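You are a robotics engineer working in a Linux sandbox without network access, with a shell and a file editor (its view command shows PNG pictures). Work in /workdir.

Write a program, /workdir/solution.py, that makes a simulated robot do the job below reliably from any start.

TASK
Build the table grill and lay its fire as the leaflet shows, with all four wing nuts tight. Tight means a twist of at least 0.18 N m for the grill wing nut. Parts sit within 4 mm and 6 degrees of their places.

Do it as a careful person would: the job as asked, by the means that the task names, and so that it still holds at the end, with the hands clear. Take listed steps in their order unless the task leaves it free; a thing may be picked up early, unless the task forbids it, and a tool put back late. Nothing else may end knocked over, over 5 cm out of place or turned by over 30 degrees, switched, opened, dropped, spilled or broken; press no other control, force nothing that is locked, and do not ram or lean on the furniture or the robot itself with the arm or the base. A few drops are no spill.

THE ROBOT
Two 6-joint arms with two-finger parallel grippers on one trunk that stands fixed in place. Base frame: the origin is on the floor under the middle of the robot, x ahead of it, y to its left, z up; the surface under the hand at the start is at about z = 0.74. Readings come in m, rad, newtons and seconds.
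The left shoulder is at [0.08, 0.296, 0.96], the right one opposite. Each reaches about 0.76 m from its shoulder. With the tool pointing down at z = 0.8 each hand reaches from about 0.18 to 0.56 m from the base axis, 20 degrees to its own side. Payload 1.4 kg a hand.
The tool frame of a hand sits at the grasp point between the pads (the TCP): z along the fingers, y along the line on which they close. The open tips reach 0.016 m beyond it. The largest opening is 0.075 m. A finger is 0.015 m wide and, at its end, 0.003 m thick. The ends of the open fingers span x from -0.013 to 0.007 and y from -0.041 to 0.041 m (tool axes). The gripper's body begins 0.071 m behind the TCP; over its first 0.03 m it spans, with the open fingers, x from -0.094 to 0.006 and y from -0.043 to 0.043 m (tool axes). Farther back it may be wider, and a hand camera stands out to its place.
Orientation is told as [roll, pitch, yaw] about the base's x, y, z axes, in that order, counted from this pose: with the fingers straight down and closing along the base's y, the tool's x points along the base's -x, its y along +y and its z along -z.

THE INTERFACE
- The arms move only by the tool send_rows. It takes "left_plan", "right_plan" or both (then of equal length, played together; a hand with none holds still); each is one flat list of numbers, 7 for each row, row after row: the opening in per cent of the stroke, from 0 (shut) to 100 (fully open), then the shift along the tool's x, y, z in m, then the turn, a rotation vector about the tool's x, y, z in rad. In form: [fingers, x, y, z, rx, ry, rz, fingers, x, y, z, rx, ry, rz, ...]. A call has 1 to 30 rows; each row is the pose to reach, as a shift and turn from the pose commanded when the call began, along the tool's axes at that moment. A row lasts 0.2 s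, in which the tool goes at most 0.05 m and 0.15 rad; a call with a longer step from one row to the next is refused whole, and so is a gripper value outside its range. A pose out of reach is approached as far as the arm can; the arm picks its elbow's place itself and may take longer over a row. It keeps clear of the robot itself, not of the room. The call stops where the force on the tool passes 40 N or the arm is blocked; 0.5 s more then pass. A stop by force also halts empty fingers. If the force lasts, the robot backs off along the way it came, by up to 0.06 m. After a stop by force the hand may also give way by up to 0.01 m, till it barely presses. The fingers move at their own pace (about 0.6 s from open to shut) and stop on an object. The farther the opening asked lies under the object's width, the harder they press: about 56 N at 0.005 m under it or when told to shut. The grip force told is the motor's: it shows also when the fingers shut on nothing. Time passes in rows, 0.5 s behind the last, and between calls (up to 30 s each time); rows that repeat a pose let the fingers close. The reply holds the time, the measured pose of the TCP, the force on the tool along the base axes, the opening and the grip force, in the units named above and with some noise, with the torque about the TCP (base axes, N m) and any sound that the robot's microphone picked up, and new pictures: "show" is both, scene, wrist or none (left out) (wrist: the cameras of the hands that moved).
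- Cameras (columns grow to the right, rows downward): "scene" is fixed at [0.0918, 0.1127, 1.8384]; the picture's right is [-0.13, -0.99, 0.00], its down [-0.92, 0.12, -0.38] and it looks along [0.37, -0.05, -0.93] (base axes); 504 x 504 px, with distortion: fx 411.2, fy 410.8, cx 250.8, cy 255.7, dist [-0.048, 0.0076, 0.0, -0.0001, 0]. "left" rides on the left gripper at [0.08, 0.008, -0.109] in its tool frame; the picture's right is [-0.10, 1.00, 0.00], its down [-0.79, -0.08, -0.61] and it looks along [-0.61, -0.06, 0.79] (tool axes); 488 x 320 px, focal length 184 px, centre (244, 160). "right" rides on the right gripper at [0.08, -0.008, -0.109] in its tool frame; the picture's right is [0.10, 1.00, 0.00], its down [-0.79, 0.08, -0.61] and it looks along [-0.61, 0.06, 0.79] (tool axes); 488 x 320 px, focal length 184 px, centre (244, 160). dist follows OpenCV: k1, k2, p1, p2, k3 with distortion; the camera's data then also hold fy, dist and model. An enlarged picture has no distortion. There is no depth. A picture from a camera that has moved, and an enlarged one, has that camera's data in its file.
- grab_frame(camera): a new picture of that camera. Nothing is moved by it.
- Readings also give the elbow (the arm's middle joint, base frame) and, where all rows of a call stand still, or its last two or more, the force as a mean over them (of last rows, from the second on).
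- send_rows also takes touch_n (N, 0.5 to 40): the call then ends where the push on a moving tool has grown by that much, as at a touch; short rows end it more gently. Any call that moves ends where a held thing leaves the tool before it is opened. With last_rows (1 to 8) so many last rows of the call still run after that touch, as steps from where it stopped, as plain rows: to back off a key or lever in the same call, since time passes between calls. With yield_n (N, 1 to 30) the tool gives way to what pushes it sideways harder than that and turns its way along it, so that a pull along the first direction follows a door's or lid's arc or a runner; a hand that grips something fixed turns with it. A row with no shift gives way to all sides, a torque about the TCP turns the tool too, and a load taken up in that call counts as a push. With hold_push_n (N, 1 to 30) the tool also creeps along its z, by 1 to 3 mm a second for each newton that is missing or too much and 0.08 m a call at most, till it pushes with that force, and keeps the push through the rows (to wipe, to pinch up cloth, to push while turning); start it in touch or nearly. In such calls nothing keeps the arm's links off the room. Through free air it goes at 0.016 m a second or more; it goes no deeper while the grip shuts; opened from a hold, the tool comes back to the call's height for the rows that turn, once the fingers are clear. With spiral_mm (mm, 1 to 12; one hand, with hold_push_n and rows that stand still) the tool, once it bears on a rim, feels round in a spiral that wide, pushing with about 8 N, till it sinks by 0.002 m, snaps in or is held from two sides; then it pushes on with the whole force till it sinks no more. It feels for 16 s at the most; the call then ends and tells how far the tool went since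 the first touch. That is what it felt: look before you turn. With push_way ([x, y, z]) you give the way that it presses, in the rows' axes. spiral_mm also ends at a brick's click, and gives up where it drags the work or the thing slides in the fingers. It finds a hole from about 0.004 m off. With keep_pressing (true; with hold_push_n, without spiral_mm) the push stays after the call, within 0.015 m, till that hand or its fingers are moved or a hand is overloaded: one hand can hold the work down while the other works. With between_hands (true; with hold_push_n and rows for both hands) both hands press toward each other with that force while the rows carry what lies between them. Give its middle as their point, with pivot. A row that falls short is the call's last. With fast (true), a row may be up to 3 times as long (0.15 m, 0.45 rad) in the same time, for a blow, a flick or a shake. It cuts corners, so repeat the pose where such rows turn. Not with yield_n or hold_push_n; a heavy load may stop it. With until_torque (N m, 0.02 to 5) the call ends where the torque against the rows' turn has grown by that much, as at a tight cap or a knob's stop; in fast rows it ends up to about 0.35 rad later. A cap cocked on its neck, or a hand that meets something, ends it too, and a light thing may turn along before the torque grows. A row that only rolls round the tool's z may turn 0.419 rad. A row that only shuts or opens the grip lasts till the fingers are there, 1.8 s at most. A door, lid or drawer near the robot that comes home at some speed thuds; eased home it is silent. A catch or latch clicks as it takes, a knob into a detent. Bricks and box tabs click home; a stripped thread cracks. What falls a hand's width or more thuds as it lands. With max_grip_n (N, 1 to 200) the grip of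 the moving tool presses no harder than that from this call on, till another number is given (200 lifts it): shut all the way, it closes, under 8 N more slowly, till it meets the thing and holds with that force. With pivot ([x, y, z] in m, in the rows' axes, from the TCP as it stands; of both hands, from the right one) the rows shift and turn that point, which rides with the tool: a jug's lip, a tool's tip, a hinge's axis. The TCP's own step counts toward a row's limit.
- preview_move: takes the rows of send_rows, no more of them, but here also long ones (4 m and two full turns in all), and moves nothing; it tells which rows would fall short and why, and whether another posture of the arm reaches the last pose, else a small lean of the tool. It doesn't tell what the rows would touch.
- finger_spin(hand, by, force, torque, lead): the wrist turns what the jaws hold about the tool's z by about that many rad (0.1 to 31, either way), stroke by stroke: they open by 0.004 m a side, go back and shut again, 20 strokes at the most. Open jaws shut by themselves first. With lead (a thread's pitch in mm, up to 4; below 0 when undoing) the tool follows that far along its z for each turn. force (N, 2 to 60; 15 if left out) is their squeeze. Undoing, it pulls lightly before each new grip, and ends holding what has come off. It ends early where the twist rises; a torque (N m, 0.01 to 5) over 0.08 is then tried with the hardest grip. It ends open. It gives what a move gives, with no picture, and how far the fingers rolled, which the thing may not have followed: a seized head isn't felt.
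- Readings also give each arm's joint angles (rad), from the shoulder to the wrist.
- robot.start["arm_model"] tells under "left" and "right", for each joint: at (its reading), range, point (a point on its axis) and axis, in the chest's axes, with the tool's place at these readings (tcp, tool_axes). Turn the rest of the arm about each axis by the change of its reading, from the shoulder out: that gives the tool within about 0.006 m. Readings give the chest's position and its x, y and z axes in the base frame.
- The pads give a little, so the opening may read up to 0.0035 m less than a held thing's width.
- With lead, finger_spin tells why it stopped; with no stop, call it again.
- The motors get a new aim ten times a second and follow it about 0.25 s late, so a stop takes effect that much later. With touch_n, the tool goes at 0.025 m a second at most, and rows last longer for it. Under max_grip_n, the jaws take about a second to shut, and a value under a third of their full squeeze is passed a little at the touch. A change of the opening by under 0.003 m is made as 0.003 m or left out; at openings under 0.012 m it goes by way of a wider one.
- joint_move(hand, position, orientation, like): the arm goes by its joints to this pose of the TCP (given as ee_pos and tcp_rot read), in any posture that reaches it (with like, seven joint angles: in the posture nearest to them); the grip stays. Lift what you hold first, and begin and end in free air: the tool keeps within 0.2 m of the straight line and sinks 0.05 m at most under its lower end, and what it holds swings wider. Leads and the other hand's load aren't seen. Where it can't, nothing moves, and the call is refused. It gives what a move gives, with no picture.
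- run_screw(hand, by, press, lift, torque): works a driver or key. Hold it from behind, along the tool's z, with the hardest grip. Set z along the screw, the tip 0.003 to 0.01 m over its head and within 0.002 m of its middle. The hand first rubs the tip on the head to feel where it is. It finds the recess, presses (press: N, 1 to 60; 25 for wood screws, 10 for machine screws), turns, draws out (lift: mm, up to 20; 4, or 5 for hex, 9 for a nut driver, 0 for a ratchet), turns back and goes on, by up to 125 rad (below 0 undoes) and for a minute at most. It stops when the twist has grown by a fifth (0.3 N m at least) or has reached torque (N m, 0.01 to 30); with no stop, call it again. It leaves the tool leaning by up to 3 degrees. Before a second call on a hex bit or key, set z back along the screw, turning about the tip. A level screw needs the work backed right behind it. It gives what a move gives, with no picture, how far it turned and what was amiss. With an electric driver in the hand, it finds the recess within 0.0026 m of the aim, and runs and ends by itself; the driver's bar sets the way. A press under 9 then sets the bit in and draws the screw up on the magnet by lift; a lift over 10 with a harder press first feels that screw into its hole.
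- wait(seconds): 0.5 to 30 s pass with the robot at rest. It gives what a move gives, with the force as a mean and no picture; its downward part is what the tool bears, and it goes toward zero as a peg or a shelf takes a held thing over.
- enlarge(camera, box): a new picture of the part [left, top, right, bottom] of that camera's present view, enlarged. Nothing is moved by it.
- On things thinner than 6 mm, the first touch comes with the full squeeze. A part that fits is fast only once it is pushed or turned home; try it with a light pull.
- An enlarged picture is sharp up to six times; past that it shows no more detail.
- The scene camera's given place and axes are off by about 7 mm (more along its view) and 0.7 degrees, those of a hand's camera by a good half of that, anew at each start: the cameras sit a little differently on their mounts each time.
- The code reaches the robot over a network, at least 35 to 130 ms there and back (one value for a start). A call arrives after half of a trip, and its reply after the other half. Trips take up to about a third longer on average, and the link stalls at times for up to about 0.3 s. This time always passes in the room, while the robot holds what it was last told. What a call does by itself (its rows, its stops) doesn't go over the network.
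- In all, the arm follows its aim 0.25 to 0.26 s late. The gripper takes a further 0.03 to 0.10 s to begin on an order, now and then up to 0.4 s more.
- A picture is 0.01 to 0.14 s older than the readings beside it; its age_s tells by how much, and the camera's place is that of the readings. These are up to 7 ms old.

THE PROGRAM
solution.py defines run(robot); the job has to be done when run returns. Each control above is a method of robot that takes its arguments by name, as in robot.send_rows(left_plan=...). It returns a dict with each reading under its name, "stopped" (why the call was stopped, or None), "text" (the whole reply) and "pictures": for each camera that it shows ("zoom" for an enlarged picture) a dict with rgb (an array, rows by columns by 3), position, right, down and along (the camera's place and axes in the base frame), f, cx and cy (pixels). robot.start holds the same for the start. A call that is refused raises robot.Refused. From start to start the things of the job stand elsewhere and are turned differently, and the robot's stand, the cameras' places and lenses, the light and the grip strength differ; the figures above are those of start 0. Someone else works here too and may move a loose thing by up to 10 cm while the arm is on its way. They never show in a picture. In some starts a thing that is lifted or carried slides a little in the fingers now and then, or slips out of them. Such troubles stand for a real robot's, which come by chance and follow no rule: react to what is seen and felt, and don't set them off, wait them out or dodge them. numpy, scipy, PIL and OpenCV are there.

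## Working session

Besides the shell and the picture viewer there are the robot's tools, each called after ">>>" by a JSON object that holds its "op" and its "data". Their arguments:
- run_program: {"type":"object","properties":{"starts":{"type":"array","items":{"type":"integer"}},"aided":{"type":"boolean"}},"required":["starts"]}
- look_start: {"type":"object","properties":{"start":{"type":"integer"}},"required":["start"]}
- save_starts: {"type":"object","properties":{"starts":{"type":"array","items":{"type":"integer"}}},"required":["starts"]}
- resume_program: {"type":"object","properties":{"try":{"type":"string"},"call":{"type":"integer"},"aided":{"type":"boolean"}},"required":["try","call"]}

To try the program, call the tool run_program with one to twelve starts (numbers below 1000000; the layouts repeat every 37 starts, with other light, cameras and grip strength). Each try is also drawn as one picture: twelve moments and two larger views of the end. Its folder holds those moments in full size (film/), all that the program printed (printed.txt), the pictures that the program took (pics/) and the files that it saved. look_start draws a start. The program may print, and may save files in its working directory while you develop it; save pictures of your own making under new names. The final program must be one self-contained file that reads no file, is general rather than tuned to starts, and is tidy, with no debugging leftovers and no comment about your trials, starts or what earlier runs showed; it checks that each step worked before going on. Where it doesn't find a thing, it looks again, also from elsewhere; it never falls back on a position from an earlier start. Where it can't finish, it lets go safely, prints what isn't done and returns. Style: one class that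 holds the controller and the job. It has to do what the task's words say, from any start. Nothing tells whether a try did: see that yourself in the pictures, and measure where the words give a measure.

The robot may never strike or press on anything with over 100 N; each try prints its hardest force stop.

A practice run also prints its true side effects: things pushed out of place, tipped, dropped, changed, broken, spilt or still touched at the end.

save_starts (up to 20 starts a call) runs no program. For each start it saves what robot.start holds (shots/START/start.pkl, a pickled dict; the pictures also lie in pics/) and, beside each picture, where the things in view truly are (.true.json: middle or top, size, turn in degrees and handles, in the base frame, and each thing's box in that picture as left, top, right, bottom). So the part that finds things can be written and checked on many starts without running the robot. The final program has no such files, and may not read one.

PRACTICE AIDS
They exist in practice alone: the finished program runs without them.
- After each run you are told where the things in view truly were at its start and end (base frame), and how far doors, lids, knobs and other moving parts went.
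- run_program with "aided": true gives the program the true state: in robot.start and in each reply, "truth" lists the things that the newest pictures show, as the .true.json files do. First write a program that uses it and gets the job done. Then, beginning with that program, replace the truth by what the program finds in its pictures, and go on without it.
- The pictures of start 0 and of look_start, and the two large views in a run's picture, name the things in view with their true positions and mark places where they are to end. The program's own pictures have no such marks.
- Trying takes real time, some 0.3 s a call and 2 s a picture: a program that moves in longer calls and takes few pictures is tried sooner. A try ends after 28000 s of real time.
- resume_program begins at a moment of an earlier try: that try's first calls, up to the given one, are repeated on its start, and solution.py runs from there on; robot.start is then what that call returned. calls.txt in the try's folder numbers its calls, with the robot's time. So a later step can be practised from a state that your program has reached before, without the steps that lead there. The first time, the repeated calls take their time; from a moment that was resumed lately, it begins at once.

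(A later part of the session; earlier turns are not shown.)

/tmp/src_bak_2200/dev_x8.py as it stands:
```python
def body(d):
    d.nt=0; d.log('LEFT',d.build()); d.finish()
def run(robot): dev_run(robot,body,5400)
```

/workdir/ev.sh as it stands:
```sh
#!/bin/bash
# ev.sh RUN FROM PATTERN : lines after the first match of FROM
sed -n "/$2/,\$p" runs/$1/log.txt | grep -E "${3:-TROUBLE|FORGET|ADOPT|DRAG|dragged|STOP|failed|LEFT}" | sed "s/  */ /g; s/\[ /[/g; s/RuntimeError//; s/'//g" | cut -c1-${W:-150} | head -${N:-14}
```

```bash
cd /workdir && sed -n 283,310p src/5_job.py; cat src/dev_base.py | cut -c1-220; cat src/dev_x8.py
```

```text
        if not stopped:
            miss = np.where(abs(q - start) > 0.01, q - arm.joints.q, 0).clip(-0.05 * learn, 0.05 * learn)
            arm.bias = np.clip(arm.bias + learn * miss, -0.06, 0.06)
            if not arm.held:
                arm.friction = np.clip(arm.friction + 0.1 * miss * (q - trail) / play, 0.4 * FRICTION, 2 * FRICTION)
        return stopped

    def straight(self, arm, tool, start=None):
        """Postures along the straight way of the tool to a pose."""
        start = self.where(arm.tool) if start is None else start
        way = unstep(inv(start) @ tool)
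        count = int(max(norm(way[:3]) / 0.01, norm(way[3:]) / 0.08)) + 1
        return self.posture(arm, between(start, tool, np.arange(1, count + 1) / count))

    def move(self, arm, tool, speed=0.5, **options):
        """Move the tool straight to a pose."""
        postures = self.straight(arm, tool)
        if leeway(postures).min() < -0.01:
            raise RuntimeError(f"the {arm.name} arm cannot reach its aim")
        return self.drive(arm, postures, speed, **options)

    def nudge(self, arm, tool, points, upward):
        """Bring points of the tool's frame to where that pose has them, by as few joints as pays."""
        _, pivots, axes = chain(arm.joints.q + self.joint_error(arm.joints))
        back = inv(self.where(arm.base))
        here = apply(back @ self.where(arm.tool), points)
        weights = np.array([1, 1, upward]) / np.sqrt(len(points))
        miss = ((apply(back @ tool, points) - here) * weights).ravel()
# ---- dev only
import pickle, time, signal, os, sys, traceback, json
np.set_printoptions(precision=1, suppress=True, linewidth=200)
class Tap:
    def __init__(s, robot): s.r=robot; s.start=robot.start; s.Refused=robot.Refused; s.n=0; s.t=0; s.f=open('calls.log','w'); s.last=robot.start; s.true={}
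    def __getattr__(s, name):
        def f(**k):
            r=getattr(s.r,name)(**k); s.n+=1; s.t=r.get('time',s.t)
            tr=r.get('truth')
            if tr:
                tr=tr['things'] if isinstance(tr,dict) else tr
                for n in {t['name'] for t in tr}: s.true[n]=[t for t in tr if t['name']==n]
            if name!='enlarge':
                s.last=r
                extra={a:(len(b)//7 if a.endswith('plan') else b) for a,b in k.items() if a not in('position','orientation')}
                keep=[l for l in r['text'].split('\n') if not l.startswith(('left_','right_','chest','time'))]
                h='left' if 'left_plan' in k or k.get('hand')=='left' else 'right'
                print(s.n,s.t,name,extra,r['stopped'],r[h+'_contact_force'],r[h+'_ft_torque'],r[h+'_grip_width'],r[h+'_grip_force'],keep,file=s.f,flush=True)
            return r
        return f
def overlay(view,fits,path):
    im=(255*(np.clip(view.rgb,0,255)/255.)**.7).astype(np.uint8)[...,::-1].copy()
    for f in fits:
        for p,w in zip(project(view,apply(f.T,f.points)),f.fits):
            cv2.circle(im,tuple((p*16).round().astype(int).tolist()),8,(0,255,0) if w>.3 else (255,0,255),-1,cv2.LINE_AA,4)
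    cv2.imwrite(path,im,[cv2.IMWRITE_JPEG_QUALITY,88])
class Dev(GrillBuilder):
    def __init__(s, robot, resume=None):
        tap=Tap(robot); s.t0=time.time(); s.logf=open('log.txt','w'); os.makedirs('o',exist_ok=True); os.makedirs('ck',exist_ok=True)
        if resume:
            st,n,start=pickle.load(open(resume,'rb')); s.__dict__.update(st); tap.n=n; tap.start=start; s.robot=tap
            for t in s.things: t.body=KINDS[t.kind].body
            for a in s.arms: a.__dict__.setdefault('friction',FRICTION)
            [s.__dict__.setdefault(k,[]) for k in('clues','tried','phantoms')]; s.prepared=1; s.__dict__.setdefault('drags',0); s.nt=0
            if not s.__dict__.get('sites'): s.sites=[s.where(t)[:2,3] for t in s.things if t.kind!='trunk']
            for f in s.frames:
                if hasattr(f,'kind'): f.body=KINDS[f.kind].body
            s.reply=robot.start
        else: super().__init__(tap)
    def log(s,*a): print('%d %.0fs'%(s.robot.n,s.robot.t),*a,file=s.logf,flush=True)
    def checkpoint(s,tag):
        st={k:v for k,v in s.__dict__.items() if k not in('robot','logf','t0','reply') and not callable(v)}
        fs=[f for f in s.frames if hasattr(f,'kind')]
        for t in fs: t.body=None
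        pickle.dump((st,s.robot.n,s.robot.start),open(f'ck/{s.robot.n}.pkl','wb'))
        for t in fs: t.body=KINDS[t.kind].body
        s.log('== CHECKPOINT',tag,'real %.0f cpu %.0f'%(time.time()-s.t0,time.process_time()))
    def picture(s,*a,**k):
        v=super().picture(*a,**k); v.n=s.robot.n; v.shown=[]; return v
    def measure(s,view,frame,*a,**k):
        f=super().measure(view,frame,*a,**k); view.shown.append(f); overlay(view,view.shown,'o/%04d.jpg'%view.n)
        s.log('   see',frame.name,'%.2f'%f.score,len(f.points),f.step*1000,'m%.1f'%norm(f.moved)); return f
    def send(s,arm,aims,**k):
        r=super().send(arm,aims,**k)
        if r and 'torque' not in r: s.log('   STOP',r)
        return r
    def anchor(s,arm):
        had=arm.aim is not None; T=s.where(arm.tool); n=s.robot.n; super().anchor(arm); m=(s.where(arm.tool)-T)[:3,3]*1000
        if n==s.robot.n: s.log('  ANCHOR refused')
        elif had and norm(m)>2: s.log('  anchor moved',m)
    def move(s,arm,tool,*a,**k):
        r=super().move(arm,tool,*a,**k)
        if 'force' in k: s.log('  forced',np.array(k['force']),'z %.1f'%(s.where(arm.tool)[2,3]*1000),'off',(s.where(arm.tool)-tool)[:3,3]*1000,'F',s.reply[arm.name+'_contact_force'],'w %.1f'%(arm.width*1000),s.reply[arm
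        return r
    def terr(s,part):
        def one(p):
            key={'plate':'foot plate','leg':'grill leg','nut':'wing nut','lighter':'firelighter'}.get(p.kind,p.kind)
            c=[t for n,l in s.robot.true.items() if n.endswith(key) for t in l]
            if not c: return None
            T=s.where(p); e=apply(T,(p.body.low+p.body.high)/2*(0,0,1)); t=min(c,key=lambda t:norm(np.array(t['centre'])-e))
            return np.r_[(e-t['centre'])*1000,np.degrees(wrap(yaw_of(T)-np.radians(t['yaw']),KINDS[p.kind].period))],t['tilt']
        ref=[b for b in s.all('bowl') if b.seat is not None and b is not part]
        a,b=one(part),one(ref[0] if ref else s.plate)
        return '' if a is None or b is None else 'E'+str(a[0]-b[0])+'t%d'%a[1]
    def take(s,plan):
        show(s,plan); super().take(plan); s.log('  held',unstep(pose(-PAD)@plan.part.place@plan.hold@pose(PAD))*1000,'w%.1f'%(plan.arm.width*1000))
    def lower(s,plan,shift,*a):
        o=super().lower(plan,shift,*a); s.log('  lower',np.array(shift)*1000,'->',o*1000,'F%.0f'%s.reply[plan.arm.name+'_contact_force'][2],s.terr(plan.part)); return o
    def nudge(s,arm,tool,points,upward):
        m=lambda:(apply(s.where(arm.tool),points)-apply(tool,points)).mean(0)*1000
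        a=m(); q=arm.joints.q; r=super().nudge(arm,tool,points,upward); s.log('   see nudge',a,'->',m(),(arm.joints.q-q)*1000); return r
    def leave(s,plan):
        super().leave(plan); s.log('RESULT',unstep(inv(plan.seat)@plan.part.place)*1000,s.terr(plan.part))
    def find_wings(s,arm,nut):
        super().find_wings(arm,nut); s.log('   see wings',(nut.place-nut.seat)[:3,3]*1000,'yaw %.0f'%np.degrees(wrap(yaw_of(s.where(nut)),PI)))
    def stroke(s,arm,nut,tilt,first,last):
        w=arm.width; m=(apply(s.where(arm.tool),PAD)-apply(s.where(nut),NUT_GRIP))*1000; r=super().stroke(arm,nut,tilt,first,last)
        s.log('  stroke %s tilt %.1f %.2f>%.2f at %.2f sum %.1f w %.0f T %.2f h %.1f'%(arm.name[0],tilt,first,last,s.hand_yaw(arm,last),nut.turned,w*1000,s.reply[arm.name+'_ft_torque'][2],(nut.place-nut.seat)[2,3]*1000),
    def set_down(s,arm,spot): s.log('RELAY to',spot[:2,3]*1000,'%.0f'%np.degrees(yaw_of(spot))); return super().set_down(arm,spot)
    def adopt(s,view,name,place,rest):
        if s.robot.t>30: s.log('ADOPT',name,place[:3,3]*1000,'up %.1f'%rest[2,2])
        return super().adopt(view,name,place,rest)
    def advance(s,name):
        try: r=super().advance(name)
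        except Exception as e:
            s.log('TROUBLE',name,repr(e)[:200],[f.name for f in traceback.extract_tb(e.__traceback__)][2:])
            s.nt=getattr(s,'nt',0)+1
            if s.nt>getattr(s,'most',7): raise TimeoutError('too many troubles')
            raise
        s.checkpoint(('DONE ' if r else 'piece ')+name); return r
    def recover(s):
        try: super().recover()
        except Exception as e:
            s.log('TROUBLE in recover',repr(e)[:200],[f.name for f in traceback.extract_tb(e.__traceback__)][2:]); raise
        s.checkpoint('recovered')
    def prepare(s):
        if getattr(s,'prepared',0): return
        super().prepare(); s.prepared=1; s.checkpoint('prepared %s'%s.missing())
    def set_in(s,plan):
        try: super().set_in(plan)
        except Exception as e: s.log('  set_in failed',repr(e)[:200]); raise
    def forget(s,t): s.log('FORGET',t.name,s.where(t)[:3,3]*1000); super().forget(t)
    def scan(s,spot,*a,**k): s.log('  scan',np.array(spot[:2])*1000); super().scan(spot,*a,**k)
    def sitting(s,arm,parts):
        r=super().sitting(arm,parts); s.log('  sitting',[(p.kind,round(p.score,2),p in r) for p in parts]); return r
    def drag(s,plan):
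        a=s.where(plan.part); T=a@plan.take
        s.log('DRAG',plan.part.name,plan.arm.name,a[:2,3]*1000,'by',plan.shift*1000,'z',T[:3,2]*100,'x',T[:3,0]*100); super().drag(plan)
        s.log('  dragged',[(s.where(p)-a)[:2,3]*1000 for p in s.loose(plan.part.kind)],'%.0f'%np.degrees(wrap(yaw_of(plan.part.place)-yaw_of(a))))
def dev_run(robot, body, limit, resume=None):
    def boom(*a): raise TimeoutError('watchdog')
    signal.signal(signal.SIGALRM,boom); signal.alarm(limit); cv2.setNumThreads(1)
    if robot.start.get('time',1)>0:
        import glob
        for f in sorted(glob.glob('/workdir/runs/*/log.txt'))[::-1][:60]:
            for l in open(f):
                w=l.split()
                if not resume and 'CHECKPOINT' in l and abs(float(w[1][:-1])-robot.start['time'])<1.6:
                    ck=os.path.dirname(f)+'/ck/%s.pkl'%w[0]; st=pickle.load(open(ck,'rb'))[0]
                    if all(norm((a.foot@chain(a.joints.q)[0])[:3,3]-robot.start[a.name+'_ee_pos'])<.004 for a in st['arms']): resume=ck
        print(resume); assert resume
    d=Dev(robot,resume)
    try: body(d)
    except Exception: d.log(traceback.format_exc()); print(traceback.format_exc()[-32:])
    d.checkpoint('end')
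def body(d):
    d.nt=0; d.log('LEFT',d.build()); d.finish()
def run(robot): dev_run(robot,body,7200)
```

View /workdir/runs/052_start6/film.png

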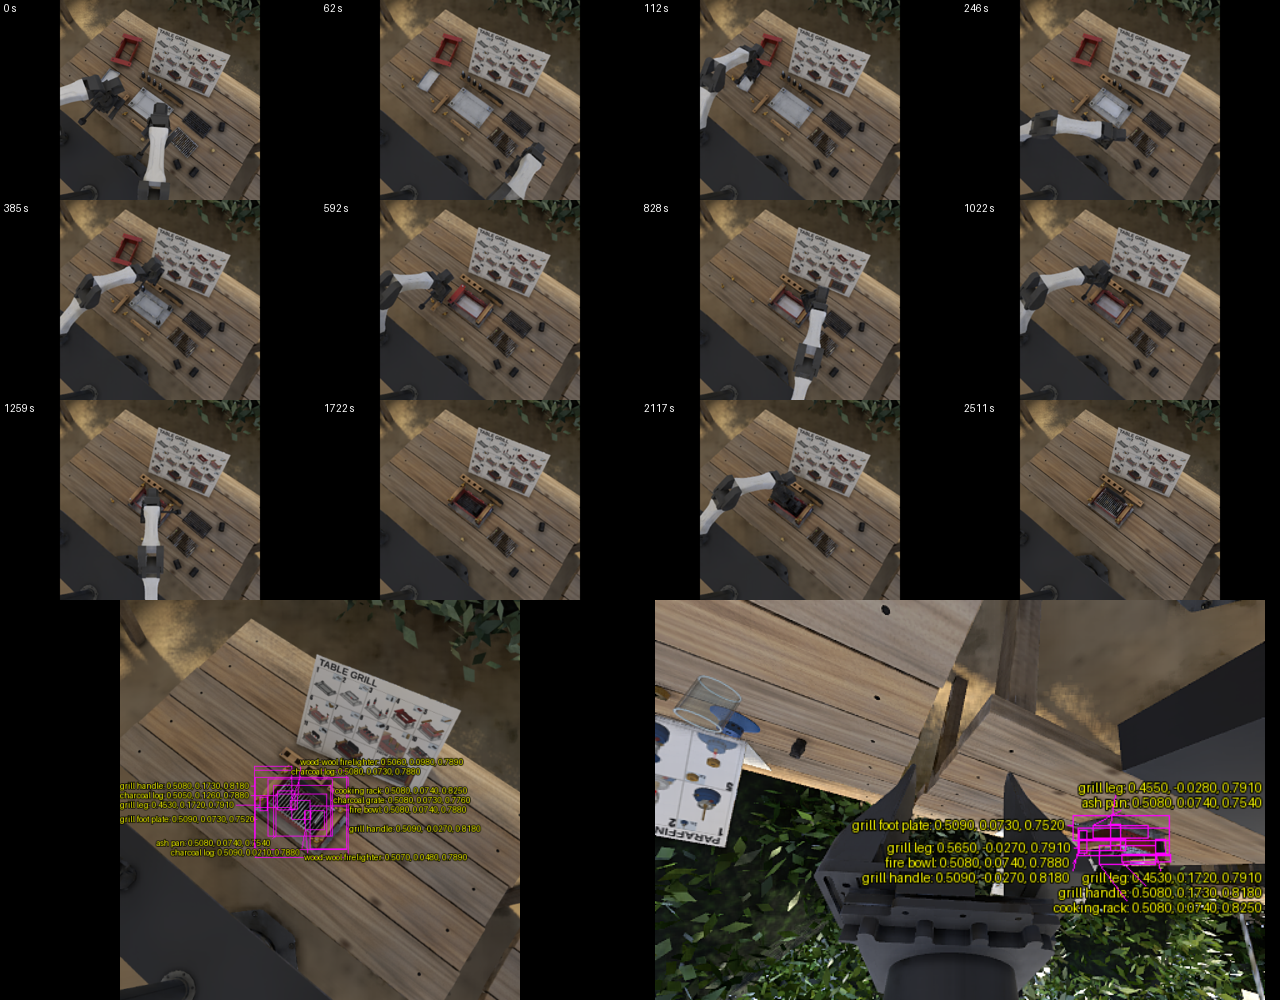

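```bash
cd /workdir && for s in 6 23 10; do echo == $s; grep -E "LEFT|DONE" runs/052_start$s/log.txt | awk '{print $2,$6}' | tr '\n' ' '; echo; grep -E "stroke" runs/052_start$s/log.txt | grep -E "True" | cut -c1-140; done; N=30 ./ev.sh 052_start6 prepared
```

```text
== 6
133s pan 440s leg 521s bowl 613s handle 1557s nut 1640s grate 2266s log 2384s lighter 2423s rack 2505s shield 2505s  
879 893s   stroke r tilt 0.7 1.08>-0.51 at 0.41 sum 37.6 w 33 T 0.39 h 0.4 [-0.3  1.3  1.1] True
1096 1166s   stroke l tilt 0.6 0.04>-1.56 at -0.55 sum 38.0 w 15 T 0.44 h 0.0 [0.2 0.6 0. ] True
1217 1357s   stroke r tilt 0.1 2.25>-0.89 at 0.46 sum 36.8 w 33 T 0.63 h -0.3 [ 0.6 -0.1  0.1] True
1353 1554s   stroke l tilt 0.0 0.10>-1.82 at -0.73 sum 37.6 w 15 T 0.42 h -0.2 [-1.3 -0.8 -1.3] True
== 23
157s pan 483s leg 534s bowl 854s handle 1605s nut 1742s grate 1887s log 1969s lighter 2001s rack 2048s shield 2048s  
1152 1037s   stroke r tilt 0.0 2.18>-0.96 at 1.20 sum 37.2 w 33 T 0.41 h -0.9 [0.  0.8 1.8] True
1288 1230s   stroke r tilt 0.0 2.29>-0.85 at 1.37 sum 37.6 w 15 T 0.47 h -0.1 [ 0.3 -0.2  0.4] True
1403 1409s   stroke l tilt 0.0 1.15>-1.98 at -0.78 sum 36.7 w 15 T 0.45 h 0.3 [ 0.3  0.  -0.2] True
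1532 1602s   stroke l tilt 0.0 1.29>-1.84 at 0.77 sum 37.7 w 33 T 0.41 h -0.3 [-0.5 -0.9  1.3] True
== 10
131s pan 414s leg 564s bowl 635s handle 1598s nut 1746s grate 2099s log 2277s lighter 2310s rack 2358s shield 2358s  
1029 939s   stroke r tilt 0.6 0.87>-0.71 at -0.26 sum 37.2 w 33 T 0.43 h 0.7 [-0.5  0.2 -1.5] True
1261 1242s   stroke l tilt 0.6 0.72>-1.56 at -1.56 sum 37.1 w 14 T 0.49 h 0.3 [0.9 0.6 1.2] True
1376 1420s   stroke r tilt 0.0 2.18>-0.96 at 1.15 sum 37.1 w 33 T 0.43 h -0.2 [0.1 0.1 0.7] True
1501 1596s   stroke l tilt 0.0 1.19>-1.95 at 0.80 sum 37.7 w 33 T 0.42 h -1.3 [-0.2  0.8 -0.9] True
455 445s DRAG bowl 12 left [710.9 432.7] by [-138.6 -57.4 0. ] z [38.3 6.9 -92.1] x [17.8 -98.4 -0. ]
478 472s dragged [array([-122.4, -49.5])] 1
1686 1846s set_in failed (the log does not go in)
1862 1935s set_in failed (the log does not go in)
1862 1935s TROUBLE log (the log does not go in) [shift_on, mount, set_in, set_in, enter]
2036 2043s set_in failed (the log does not go in)
2190 2117s set_in failed (the log does not go in)
2190 2117s TROUBLE log (the log does not go in) [shift_on, mount, set_in, set_in, enter]
2233 2160s DRAG log 27 right [660.2 -342.6] by [-150. 0. 0.] z [38.8 -2.7 -92.1] x [-7. -99.8 -0. ]
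2243 2182s STOP stopped in row 20 (right hand): the force on the tool passed its limit at 59 N (the readings are from after the stop); the commanded p
2248 2188s FORGET log 27 [485.3 -341.3 740. ]
2254 2196s ADOPT log [550.2 -313.4 740. ] up 1.0
2254 2196s dragged [array([-110. , 29.2])] -1
2560 2505s LEFT []
```

```bash
cd /workdir && cat src/2_parts.py
```

```text
# ---------------------------------------------------------------- the parts (mm, origin at the middle of the foot)

CORNERS = [(100, 55), (100, -55), (-100, 55), (-100, -55)]
PLATE = ([block(120, 75, (2, 6))] + walls(76.8, 41.8, 2.4, (6, 10.2))
         + mirrored(walls(8.6, 8.6, 2.7, (6, 24), CORNERS[0]), 0, 1))
PAN_RIMS = [[(70 + r, 0), *ring(r, (70, 35), 12)[:4], (0, 35 + r)] for r in (5, 3.5)]
PAN = [block(73.5, 38.5, (0, 2))] + mirrored(
    [prism([rim[k + i] for rim in PAN_RIMS for i in (0, 1)], 0, 16) for k in range(5)], 0, 1)
LEG = [block(8, 8, (0, 62)), np.r_[prism(ring(3), 62, 89), prism(ring(2), 89, 90)]]
STUD_TIP = (0, 0, 0.088)
POCKETS = mirrored([block((31.5, 34.5), (50, 54), (20, 45)), block((55.5, 58.5), (50, 54), (20, 45)),
                    block((31.5, 58.5), (54, 57), (20, 45))], 0)
BOWL = (walls(82, 47, 3, (0, 45)) + mirrored([block(82, (39, 47), (0, 3))], 1)
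        + mirrored([block((85, 115), 68, (42, 45))], 0) + POCKETS)
HANDLE = [block(11, 70, (0, 14))]
NUT = [prism(ring(8), 0, 10)] + mirrored([prism([(5, 1), (8, 1), (17, 8), (17, 18), (9, 18), (5, 10)], -2, 2, 1)], 0)
GRATE = (mirrored([block((76, 80), 45.5, (0, 5))], 0) + mirrored([block(76, (41.5, 45.5), (0, 5))], 1)
         + [block(76, (y - 3.4, y + 3.4), (0, 5)) for y in range(-33, 34, 11)]
         + mirrored([block((x - 1.25, x + 1.25), (12, 28.4), (5, 15)) for x in (17.2, 34.8, 69.5)], 0, 1))
LOG = [prism(ring(16, (0, 13.86), 6), -25, 25, 1)]
LIGHTER = [np.r_[prism(ring(9, sides=24), 2.4, 27.6), prism(ring(8, sides=24), 0, 30)]]
RACK = ([prism(ring(1.5, (k * 9.8, 6.3), 12), -49.5, 49.5, 1) for k in range(-8, 9)]
        + mirrored([block(80, (42.4, 45.6), (0, 4.6))], 1)
        + mirrored([prism(ring(2.5, (68.4, 34.3), 12), -19, 19, 1)], 0)
        + mirrored([prism(ring(2.5, (68.4, 22), 12), 6.3, 31.3)], 0, 1))
SHIELD = ([prism([(s * x, z) for s in (1, -1) for x, z in ((70, 20), (70, 62), (55, 78))], -1.5, 1.5, 1)]
          + mirrored([block((35, 55), 1.5, (0, 20))], 0))
LEG_STAND = [block(88, 17.5, (0, 24))]
SHIELD_STAND = [block(65, 17.5, (0, 24))]
LEAFLET = [prism([(15 * k + x, 25.6 * k + z) for k in (strip, strip + 1) for x, z in ((0, 2), (3, 0))], -209, 209, 1)
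           for strip in range(10)]
TRUNK = [block((60, 166), 430, (z, z + 12)) for z in range(800, 872, 12)]

# Colours as log(R/G), log(G/B), log(G), less those of the table top: the mean, then the scatter.
STEEL = (-0.16, -0.23, 0.35), (0.06, 0.1, 0.7)
IRON = (-0.14, -0.23, -1.0), (0.08, 0.12, 0.6)
PAPER = (-0.14, -0.14, 0.5), (0.1, 0.14, 0.8)
RED = (0.7, -0.08, -0.85), (0.3, 0.18, 0.8)
BEECH = (0.09, 0.15, 0.0), (0.055, 0.085, 0.65)
WOOL = (0.03, 0.27, 0.07), (0.055, 0.11, 0.65)
BRASS = (0.13, 0.6, -0.15), (0.13, 0.28, 0.8)


def kind(solids, colour, period=PI, holes=(), spacing=1.5, bars=None, load=None, **more):
    """A kind of thing; it looks the same when turned by the period about its z. A stand is known by its load.

    Bars is a box that holds a row of like edges, which count less since one is easily taken for the next.
    """
    body = looks = shape(solids, holes, spacing)
    if bars is not None:
        body.span[((body.points > bars.min(0) * MM) & (body.points < bars.max(0) * MM)).all(1)] *= 0.15
    if load:
        loaded = [solid + place for place in load[2] for solid in load[1]]
        looks, inner = shape(solids + loaded), shape(loaded).inner
        looks.inner = inner[inner[:, 2] > body.high[2]]
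    handling = {"play": 1.2, "push": 9, "squeeze": 200, "toll": 8, "presses": [], "grips": [], "aslant": [], **more}
    return Bag(body=body, looks=looks, colour=np.array(colour), period=period, load=load, **handling)


# Seats are places on the foot plate. Lead is how far over its seat a part first meets what guides it, play how
# well it is lined up there, and push how much deeper it is then aimed. Presses are points to draw it along by.
# A grip is the point between the pads, the angle of the line they close on, the width there and a cost;
# those listed as aslant may lean across the part, at a toll for each rad, since the pads square it up.
KINDS = {
    "trunk": kind(TRUNK, IRON, spacing=8),
    "plate": kind(PLATE, STEEL),
    "leaflet": kind(LEAFLET, PAPER, 2 * PI, spacing=4),
    "leg stand": kind(LEG_STAND, IRON, load=("leg", LEG, [(x, 0, 4) for x in (-66, -22, 22, 66)])),
    "shield stand": kind(SHIELD_STAND, IRON, load=("shield", SHIELD, [(0, 0, 4)])),
    "pan": kind(PAN, STEEL, seats=[(0, 0, 6)], lead=4.2, presses=[(x, 0, 2) for x in (0, 30, -30)],
                grips=[(x, y, 12, PI / 2, 1.5, abs(x) / 60) for x in (0, 30, -30, 55, -55) for y in (39.25, -39.25)]
                + [(x, 0, 12, 0, 1.5, 1) for x in (74.25, -74.25)]),
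    "leg": kind(LEG, IRON, PI / 2, seats=[(*corner, 6) for corner in CORNERS], lead=18, play=0.6,
                presses=[(0, 0, 40)],
                grips=[(0, 0, z, angle, 16, abs(z - 44) / 40) for angle in (0, PI / 2) for z in (44, 53)]),
    "bowl": kind(BOWL, RED, 2 * PI, [(*corner, 45, 4) for corner in CORNERS], seats=[(0, 0, 26)], lead=28, push=20,
                 presses=[(x, y, 45) for x in (95, -95) for y in (0, 35, -35)],
                 aslant=[(x, y, 28, PI / 2, 3, abs(x) / 30) for x in (0, 18, -18, 40, -40, 65, -65)
                         for y in (48.5, -48.5)]),
    "handle": kind(HANDLE, BEECH, PI, [(0, y, 14, 3.8) for y in (55, -55)], seats=[(100, 0, 71), (-100, 0, 71)],
                   lead=25, play=0.9, presses=[(0, y, 14) for y in (0, 30, -30)],
                   grips=[(0, y, 9, 0, 22, abs(y) / 40) for y in (0, 22, -22)]),
    "nut": kind(NUT, BRASS, PI, [(0, 0, 10, 3.3)], 1.0, seats=[(*corner, 85) for corner in CORNERS], lead=11, play=0.6,
                presses=[(0, 0, 10)], grips=[(0, 0, 8, PI / 2, 16, 0), (0, 0, 12, 0, 34, 0.8)]),
    "grate": kind(GRATE, IRON, bars=block(75, 43, (-1, 5.1)), seats=[(0, 0, 29)], lead=42, play=0.9, push=6,
                  presses=[(x, y, 5) for x in (0, 52, -52) for y in (0, 36, -36)],
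                  grips=[(x, y, 12.3, 0, 37, abs(x) / 25) for x in (0, 52.15, -52.15) for y in (18, -18)]),
    "log": kind(LOG, IRON, seats=[(x, 0, 34) for x in (0, 52, -52)], lead=10, squeeze=25,
                presses=[(0, y, 27.7) for y in (0, 12, -12)], grips=[(0, 0, 15, PI / 2, 50, 0), (0, 0, 13, 0, 32, 2)]),
    "lighter": kind(LIGHTER, WOOL, PI / 12, spacing=1.0, seats=[(26, 0, 34), (-26, 0, 34)], lead=20, squeeze=20,
                    presses=[(0, 0, 30)], grips=[(0, 0, 24, angle, 18, 0) for angle in np.arange(12) * PI / 12]),
    "rack": kind(RACK, STEEL, seats=[(0, 0, 66.2)], lead=5, presses=[(x, 0, 7.8) for x in (0, 29.4, -29.4)],
                 grips=[(x, y, 18, *way) for x in (68.4, -68.4)
                        for y, *way in ((0, PI / 2, 49, 0), (22, 0, 5, 0.5), (-22, 0, 5, 0.5))]),
    "shield": kind(SHIELD, IRON, seats=[(0, 52, 51)], lead=20, play=0.6, toll=25,
                   grips=[(x, 0, 62, PI / 2, 3, (x / 25) ** 2) for x in (0, 20, -20, 40, -40)],
                   aslant=[(x, 0, 75, PI / 2, 3, 2 + (x / 12) ** 2) for x in (0, 12, -12, 24, -24)]),
}
ORDER = ["pan", "leg", "bowl", "handle", "nut", "grate", "log", "lighter", "rack", "shield"]
THREAD = 0.006  # how far over its seat a nut meets the thread, whose pitch is 1 mm
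TURNS = 38  # rad from there till it is tight
NUT_GRIP = (0, 0, 0.0105)
TIGHT = 0.38  # N m as read, with the wrist's friction


def turns_of(name, place):
    """A pose in all the turns about its z that come to the same for a kind of part; a nut may have any."""
    period = PI / 12 if name == "nut" else KINDS[name].period
    return [place @ flat(0, 0, 0, turn) for turn in np.arange(0, 6.2, period)]


@cache
def rests_of(name):
    """The different poses in which a kind of part can lie on the table, the upright one first."""
    body = KINDS[name].body
    centre = body.cloud.mean(0)
    hull = ConvexHull(np.vstack(body.solids))
    ways = np.random.default_rng(0).normal(size=(2000, 3))
    depths = -(hull.equations[:, :3] @ centre + hull.equations[:, 3])
    shares = np.bincount((ways @ hull.equations[:, :3].T / depths).argmax(1), minlength=len(depths)) / len(ways)
    found = {}
    for face, depth, share in zip(hull.equations, depths, shares):
        found.setdefault(round(depth / 0.001), [0, face, depth])[0] += share
    rests = [] if name == "shield" else [np.eye(4)]
    for share, face, depth in sorted(found.values(), key=lambda rest: -rest[0])[:3]:
        if share > 0.12 and abs(depth - centre[2]) > 0.001:
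            rests.append(pose(UP * depth, Rotation.align_vectors([-UP], [face[:3]])[0].as_matrix()) @ pose(-centre))
    return rests
```

```bash
cd /workdir && sed -n '/DONE grate/,/DONE log/p' runs/052_start6/log.txt | grep -vE "   see" | sed "s/  */ /g; s/\[ /[/g" | cut -c1-150 | head -80
```

```text
1438 1640s == CHECKPOINT DONE grate real 1873 cpu 121
1438 1640s PLAN log 25 right cost 0.0 seat table pad [0. 0. 15.] tilt 0 yaws -32 0 70 70 lean 0.00 from [329.1 -256.8]
1441 1653s anchor moved [-1.3 0.8 -1.5]
1452 1662s held [0.5 -0.4 -3. -4.6 -0.7 1.9] w49.5
1452 1662s RELAY to [340. 60.] 0
1454 1666s anchor moved [0. -0.8 -3.1]
1459 1672s == CHECKPOINT piece log real 1895 cpu 124
1459 1672s PLAN log 25 left cost 1.3 seat [52. 0.] pad [0. 0. 15.] tilt -7 yaws 0 90 70 63 lean 0.00 from [338.8 57.6]
1472 1692s held [1.3 0.6 -2.5 -4.6 11.2 -1.3] w49.5
1474 1698s anchor moved [0.6 -0.9 -4.3]
1489 1707s lower [0. 0. 1.] -> [0.9 -0.1 3.3 2.2 -6.3 0.7] F3 
1492 1709s lower [-0. -0. -2.] -> [0.4 -0.2 1.7 -5. -1.7 -4.4] F5 
1495 1711s lower [-0. -0. -7.] -> [0.6 -0.6 1.8 -2.9 -2.3 -0.5] F5 
1500 1715s sitting [('log', 0.73, True)]
1500 1715s RESULT [-0.2 -0.1 0.6 1.5 0.2 1.9] 
1500 1715s == CHECKPOINT piece log real 1939 cpu 128
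1500 1715s PLAN log 26 right cost 0.0 seat table pad [0. 0. 15.] tilt 0 yaws -95 -0 70 70 lean 0.00 from [350.6 -353.3]
1512 1735s held [0. -0.1 -0.8 10.8 -1.2 1.8] w49.5
1512 1735s RELAY to [340. 60.] 180
1519 1746s == CHECKPOINT piece log real 1960 cpu 130
1519 1746s PLAN log 26 left cost 0.6 seat [0. 0.] pad [0. 0. 15.] tilt -7 yaws -0 90 70 63 lean 0.00 from [341.1 58.4]
1522 1758s anchor moved [-1.3 0.3 -2.2]
1532 1767s held [1.8 0.4 -1.5 0.2 10.2 -0.8] w49.5
1534 1772s anchor moved [-1. 0.7 -1.7]
1551 1778s lower [0. 0. 1.] -> [-0.8 0. 8. -1.9 -4.1 1.6] F5 
1572 1790s lower [0.5 -0. 1. ] -> [2.7 -0.3 8.9 -3. -16.2 3.4] F4 
1582 1795s lower [-1.2 0.3 1. ] -> [1. -0.5 8.6 -2.4 -8.1 3.8] F4 
1592 1800s lower [-1.8 0.3 1. ] -> [-0.1 0.1 8.8 -0.7 -7.1 3.2] F5 
1612 1810s lower [-1.5 0.5 1. ] -> [0.2 0.3 9.2 -0.5 -12. 3.8] F4 
1632 1821s lower [-2.2 0.2 1. ] -> [1.1 -0.3 9.6 -1. -18.1 2.4] F3 
1642 1825s lower [-2.4 0.2 1. ] -> [1.9 -0.9 9.4 -2.1 -17.2 -1.6] F5 
1657 1832s lower [-3. 1.1 1. ] -> [-0.5 0. 9.9 -2.4 -16.7 -1.3] F5 
1667 1836s lower [-2.9 0.7 1. ] -> [-0.1 0.5 10.2 -2.7 -14.1 0.9] F4 
1686 1846s lower [-2.4 0.6 1.2] -> [1.5 1.1 10.6 0.3 -22.2 -1.9] F4 
1686 1846s set_in failed RuntimeError('the log does not go in')
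1689 1850s anchor moved [0.4 0.9 -2.2]
1707 1857s lower [0. 0. 1.] -> [1.7 -0.5 9.5 0.3 -5.5 2.2] F5 
1723 1864s lower [-1. 0.3 1. ] -> [0.2 -0.3 10.1 -2.1 -9.3 -0.8] F5 
1742 1874s lower [-1.2 0.6 1.1] -> [0.1 1.1 10.2 0.2 -9.7 6.5] F4 
1760 1883s lower [-1.2 -0.3 1.2] -> [1.9 -0.3 10.2 -0.1 -18.2 -0.1] F4 
1770 1887s lower [-2.2 0.2 1.2] -> [2.3 -1.1 10.5 -5.2 -20.3 0. ] F5 
1790 1898s lower [-3. 0.7 1.5] -> [-0.8 0.1 10.2 0. -12.2 -0.2] F5 
1807 1907s lower [-2.1 0.4 1.2] -> [-0.4 -0.6 10.4 -3.9 -13.1 0.5] F4 
1827 1918s lower [-2. 1.2 1.4] -> [-0.1 0.9 9.6 4.2 -5.6 -1.6] F5 
1843 1925s lower [-2.2 0.2 1. ] -> [-1.6 0.5 10. 3.1 -6.1 -0.1] F6 
1862 1935s lower [-0.8 0.1 1. ] -> [1.8 -0.7 10.6 -3. -17.9 -3.4] F4 
1862 1935s set_in failed RuntimeError('the log does not go in')
1862 1935s TROUBLE log RuntimeError('the log does not go in') ['shift_on', 'mount', 'set_in', 'set_in', 'enter']
1863 1937s RELAY to [360. 0.] 30
1871 1954s == CHECKPOINT recovered real 2279 cpu 158
1871 1954s PLAN log 26 left cost 0.6 seat [0. 0.] pad [0. 0. 15.] tilt -7 yaws -150 90 70 63 lean 0.00 from [361.1 -3. ]
1881 1962s held [1.3 0.3 -1.6 0.1 2.7 -5. ] w49.5
1896 1978s lower [0. 0. 1.] -> [0.3 0.2 8.4 4.7 -3.8 -0.7] F4 
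1913 1986s lower [-0.2 -0.1 1. ] -> [1.2 -0.4 9.6 0.2 -10.9 -0.8] F4 
1928 1992s lower [-0.9 0.2 1. ] -> [2.1 -0.9 10.5 -4.2 -20.3 0.1] F5 
1943 1999s lower [-2.2 0.5 1.5] -> [-0.5 0. 10.8 -4.5 -13.7 0.6] F4 
1962 2009s lower [-1.7 0.8 1.8] -> [-0.7 0.7 10.2 1. -7.4 -1.5] F4 
1977 2015s lower [-1.7 0.3 1.2] -> [0.7 -0.4 10.8 -4. -12.9 -1.8] F5 
1993 2023s lower [-1.7 0.3 1.8] -> [1.4 -0.5 10.8 -2.4 -15.6 0.1] F3 
2003 2028s lower [-2.7 1. 1.8] -> [-0.2 -0.2 11. -4. -13.3 -0.3] F4 
2018 2034s lower [-2.8 0.7 2. ] -> [0.2 -0.2 10.6 -2.2 -11. 1.9] F6 
2036 2043s lower [-2.4 1. 1.6] -> [-0.5 0.2 11.3 -3.1 -16.8 -1.1] F4 
2036 2043s set_in failed RuntimeError('the log does not go in')
2039 2047s anchor moved [-0.5 0.3 -3.2]
2051 2051s lower [0. 0. 1.] -> [-0. 0.2 10.2 0.7 -5.6 -0.7] F4 
2071 2062s lower [0. -0.1 1.2] -> [1.8 -0.3 10.5 0.1 -11.4 4.4] F4 
2087 2069s lower [-1.2 0.1 1.5] -> [1.9 -0.6 10.4 -1.5 -12.9 1.6] F6 
2097 2074s lower [-2.3 0.2 1.4] -> [0.3 -0.4 10.8 -1.9 -11.7 2.1] F5 
2115 2083s lower [-2.2 0.8 1.8] -> [0.2 -0.1 10.5 -0.3 -7.5 1.7] F7 
2132 2091s lower [-2.8 0.7 1.5] -> [-0.4 0.5 11. 0.2 -14.4 -0.5] F6 
2148 2098s lower [-2.2 0.2 2. ] -> [0.7 -0.8 10.7 -2.3 -9.3 0.2] F6 
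2164 2105s lower [-2.7 1.1 1.7] -> [1.5 -0.8 11.6 -5.9 -20.9 -0.1] F5 
2174 2110s lower [-3. 1.2 2.6] -> [0.7 -0.2 11.6 -3.9 -17.4 0.2] F5 
2190 2117s lower [-3. 1.4 2.6] -> [0.8 0.2 11. -0.9 -12.1 1.1] F6 
2190 2117s set_in failed RuntimeError('the log does not go in')
2190 2117s TROUBLE log RuntimeError('the log does not go in') ['shift_on', 'mount', 'set_in', 'set_in', 'enter']
2191 2119s RELAY to [360. 0.] 30
2199 2136s == CHECKPOINT recovered real 2601 cpu 185
2199 2136s PLAN log 26 left cost 1.5 seat [0. 0.] pad [0. 0. 15.] tilt 15 yaws -150 -90 70 63 lean 0.00 from [361. -1.9]
2210 2146s held [-0.8 0.4 -0.5 -5.2 -14.5 -3.2] w49.5
```

```bash
cd /workdir && cat src/7_plan.py
```

```text
    # ------------------------------------------------------------ planning

    def loose(self, name):
        return [part for part in self.all(name) if part.seat is None]

    def seats(self, name):
        """The free seats of a kind of part as poses on the foot plate, each in all the turns that will do."""
        base = self.all("bowl")[0].seat @ flat(0, 0, -0.026) if name == "shield" else np.eye(4)
        taken = [part.seat for part in self.all(name) if part.seat is not None]
        spots = [base @ pose(np.array(spot) * MM) for spot in KINDS[name].seats]
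        spots = [spot for spot in spots if all(norm((spot - other)[:3, 3]) > 0.01 for other in taken)]
        if name == "bowl" and spots:  # its pockets go to the back unless the arms can hardly work there
            back, front = sorted(turns_of("plate", spots[0]), key=lambda spot: -(self.plate.place @ spot)[0, 1])
            spots = [back if self.shield_cost(back) < self.shield_cost(front) + 4 else front]
        return [turns_of(name, spot) for spot in spots]

    def guides(self, name, seat):
        """The parts that decide where exactly a seat is."""
        if name in ("bowl", "handle", "nut"):
            reach = 0.2 if name == "bowl" else 0.06
            return [leg for leg in self.all("leg") if norm((leg.seat - seat)[:2, 3]) < reach]
        return self.all({"pan": "", "leg": "", "log": "grate", "lighter": "grate"}.get(name, "bowl"))

    def goal(self, name, seat):
        """A seat's pose in the room."""
        guides, shift = self.guides(name, seat), np.eye(4)
        if name in ("bowl", "handle", "nut"):
            due, found = [np.array([apply(getattr(leg, field), STUD_TIP) for leg in guides]) * (1, 1, 0)
                          for field in ("seat", "place")]
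            arms = due - due.mean(0)
            yaw = np.cross(arms, found - found.mean(0))[:, 2].sum() / max((arms ** 2).sum(), 1e-9)
            shift = flat(*found.mean(0), yaw) @ pose(-due.mean(0))
        elif guides:
            shift = guides[0].place @ inv(guides[0].seat)
        return self.where(self.plate) @ shift @ seat

    def strain(self, arm, tools, lift):
        """What it costs to work at these tool poses; infinite if they, or the poses above, are out of reach."""
        room = np.minimum(leeway(self.posture(arm, tools)), leeway(self.posture(arm, raised(tools, lift))))
        sight = PAD - arm.mount[:3, 3]
        tilt, slant = [np.arccos((-tools[..., 2, :3] @ way).clip(-1, 1)) for way in (UP, sight / norm(sight))]
        cost = (tilt / 0.6) ** 2 + 4 * (slant - 0.7).clip(0) ** 2 + 5 * (0.25 - room).clip(0)
        return np.where((room > 0.035) & (tilt < 1.15), cost, np.inf)

    @staticmethod
    def best_opening(tool, width, cloud, lift):
        """The most room that the open hand has on its way down to a pose, and the opening that gives it."""
        choices = []
        for opening in np.minimum(width + np.array([0.02, 0.013, 0.008]), STROKE):
            room = 0.006
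            for height in np.linspace(0, lift, 4):
                if room > 0:
                    room = min(room, hand_clearance(raised(tool, height), opening, cloud, far=0.006))
            choices.append((room, opening))
            if room > 0.0055:
                break
        return max(choices)

    def plan(self, part, goals, lift, start=None, limit=np.inf, checks=150, known=None):
        """The cheapest way to take a part and bring it to one of these poses with one grip, if there is one."""
        takes, holds, widths, costs = grips_of(part.kind)
        start = self.where(part) if start is None else start
        picks, places = start @ takes, np.array(goals)[:, None] @ holds
        totals = np.array([costs + self.distrust(arm, picks) + self.strain(arm, picks, HOVER)
                           + 1.5 * self.strain(arm, places, lift) for arm in self.arms])
        others, best, known = self.cloud(part), None, {} if known is None else known
        checks += len(known)

        def room(tool, width, at, height):
            key = tuple(np.r_[tool.ravel(), width].round(4))
            if key not in known:
                near = others[norm(others - tool[:3, 3]) < 0.26]
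                known[key] = self.best_opening(tool, width, np.vstack([near, apply(at, part.body.cloud)]), height)
            return known[key]

        for index in np.argsort(totals, axis=None):
            side, goal, grip = np.unravel_index(index, totals.shape)
            cost = totals[side, goal, grip]
            if cost >= limit or len(known) > checks:
                break
            first, opening = room(picks[grip], widths[grip], start, HOVER)
            if first > 0.001:
                second, release = room(places[goal, grip], widths[grip], goals[goal], lift)
                cost += 300 * ((0.005 - np.array([first, second])).clip(0)).sum()
                if second > 0.001 and cost < limit:
                    limit, best = cost, Bag(arm=self.arms[side], part=part, goal=goal, take=takes[grip], cost=cost,
                                            hold=holds[grip], width=widths[grip], opening=opening, release=release)
        return best

    def distrust(self, arm, tools):
        """The cost of these tool poses for being like the ones that have led to trouble."""
        return sum(np.exp(-((tools - tool) ** 2 * (5, 5, 5, 1000)).sum((-1, -2)))
                   for other, tool in self.tried if other is arm)

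    def shield_cost(self, seat):
        """What it costs to bring the wind shield to the pockets of a bowl on this seat."""
        goal = self.goal("bowl", seat) @ pose(np.subtract(KINDS["shield"].seats[0], KINDS["bowl"].seats[0]) * MM)
        plans = [self.plan(part, turns_of("shield", goal), 0.04) for part in self.all("shield")]
        return sum(plan.cost if plan else 99 for plan in plans)

    def plan_step(self, name):
        """The plan for the hardest of a kind's free seats, with the part that suits it best."""
        plans = []
        for seats in self.seats(name):
            goals, best = [self.goal(name, seat) for seat in seats], None
            for part in self.loose(name):
                best = self.plan(part, goals, KINDS[name].lead * MM + 0.02, limit=best.cost if best else np.inf) or best
            if best:
                best.seat = seats[best.goal]
                plans.append(best)
        return max(plans, key=lambda plan: plan.cost, default=None)

    def free_spots(self, part):
        """Upright poses for a part with room round them, the handiest first. The grate may lie across the bowl."""
        if part.kind == "grate":
            yield from (self.where(self.all("bowl")[0]) @ flat(x, 0, 0.045, PI / 2) for x in (0, 0.025, -0.025))
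        table = ConvexHull(self.sites).equations
        points = np.mgrid[0.24:0.56:0.02, -0.4:0.5:0.02].reshape(2, -1).T
        points = points[(points @ table[:, :2].T + table[:, 2]).max(1) < -0.3 * part.body.high[0]]
        cloud, used = self.cloud(part), []
        for point in points[np.argsort(norm((points - (0.34, 0)) * (1.5, 1)))]:
            if all(norm(point - other) > 0.05 for other in used):
                near = cloud[norm(cloud[:, :2] - point) < 0.18] * (1, 1, 0) + (0, 0, TABLE + 0.002)
                for yaw in np.arange(0, KINDS[part.kind].period - 0.01, PI / 6):
                    spot = flat(*point, TABLE, yaw)
                    if (abs(apply(inv(spot), near))[:, :2] - part.body.high[:2]).max(1).min(initial=1) > 0.02:
                        used.append(point)
                        yield spot

    def plan_relay(self, name, direct):
        """The plan to set a part down from where it goes home much better than by the direct plan, if there is one."""
        seats = turns_of(name, direct.seat) if direct else sum(self.seats(name), [])
        goals = [self.goal(name, seat) for seat in seats]
        best, limit = None, direct.cost - 1.5 if direct else np.inf
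        for part in self.loose(name) if limit > 0.5 and name != "shield" else ():
            known = {}
            alone = self.plan(part, [self.where(part)], 0, known=known) or self.where(part)[2, 2] < 0.9
            for spot in islice(self.free_spots(part), 72 if alone else 0):
                spots = turns_of(name, spot)
                first = len(known) < 700 and self.plan(part, spots, 0.025, None, limit / 0.3, 30, known)
                rest = first and limit - 0.3 * first.cost
                second = first and self.plan(part, goals, KINDS[name].lead * MM + 0.02, spot, rest, 30, known)
                if second:
                    best, limit, first.spot = first, second.cost + 0.3 * first.cost - 0.3, spots[first.goal]
        return best

    def shifts(self, part):
        """Shifts that bring a part nearer to an arm, away from the trunk or clear of the rest, the best first."""
        start, choices = self.where(part), []
        others = self.cloud(part, *self.all("trunk")) * (1, 1, 0) + (0, 0, TABLE + 0.003)
        fixed = self.cloud(*(thing for thing in self.things if thing.kind in ORDER and not thing.parent))

        def awkward(place):
            room = max(clearance(part.body, apply(inv(place), others)), 0)
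            return max(self.distance(place[:3, 3]) - 0.44, 0) + 3 * max(0.232 - place[0, 3], 0) - room, room

        before, first_room = awkward(start)
        for way in ring(1.0):
            toll = 0
            for length in np.arange(0.01, 0.16, 0.01):
                shift = np.r_[way * length, 0]
                if clearance(part.body, apply(inv(pose(shift) @ start), fixed)) < 0.003:
                    break
                after, room = awkward(pose(shift) @ start)
                toll = toll if room >= min(first_room, 0.002) else 0.2
                if after < before - 0.012:
                    choices.append((after + toll + 0.1 * length, shift))
        return [shift for _, shift in sorted(choices, key=lambda choice: choice[0])]

    def plan_drag(self, part):
        """The arm, the tool's pose on a part (in its frame) and the shift with which to draw it to a handier place."""
        start, others, own = self.where(part), self.cloud(part), self.cloud()
        points = apply(start, np.reshape(KINDS[part.kind].presses, (-1, 3)) * MM)
        if start[2, 2] < 0.99:
            points = [np.r_[self.corners(part).mean(0)[:2], apply(start, part.body.cloud)[:, 2].max()]]
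        choices = []
        for arm, point in product(self.arms, points):
            ways = np.arctan2(*(point - arm.foot[:3, 3])[1::-1]), PI
            for way, lean, roll in product(ways, (0, 0.2, 0.4, 0.6, 0.8, 0.9, 1.0), np.arange(4) * PI / 2):
                tool = pressing(point, way, lean, roll)
                room = leeway(self.posture(arm, np.array([raised(tool, 0.025), tool]))).min()
                if room > 0.04:
                    cost = lean ** 2 + 3 * max(0.25 - room, 0) + 5 * norm((point - start[:3, 3])[:2])
                    choices.append((cost + self.distrust(arm, tool), arm, tool))
        choices = [(arm, tool) for _, arm, tool in sorted(choices, key=lambda choice: choice[0])[:150]
                   if hand_clearance(raised(tool, 0.004), 0, own) > 0.002]
        for shift, (arm, tool) in product(self.shifts(part)[:40], choices[:12]):
            tools = [pose(shift * share) @ tool for share in np.linspace(0, 1, 5)]
            if leeway(self.posture(arm, np.array(tools))).min() > 0.04:
                if all(hand_clearance(raised(tool, 0.002), 0, others) > 0.002 for tool in tools):
                    return Bag(arm=arm, part=part, take=inv(start) @ tool, shift=shift, opening=0)
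        return None
```

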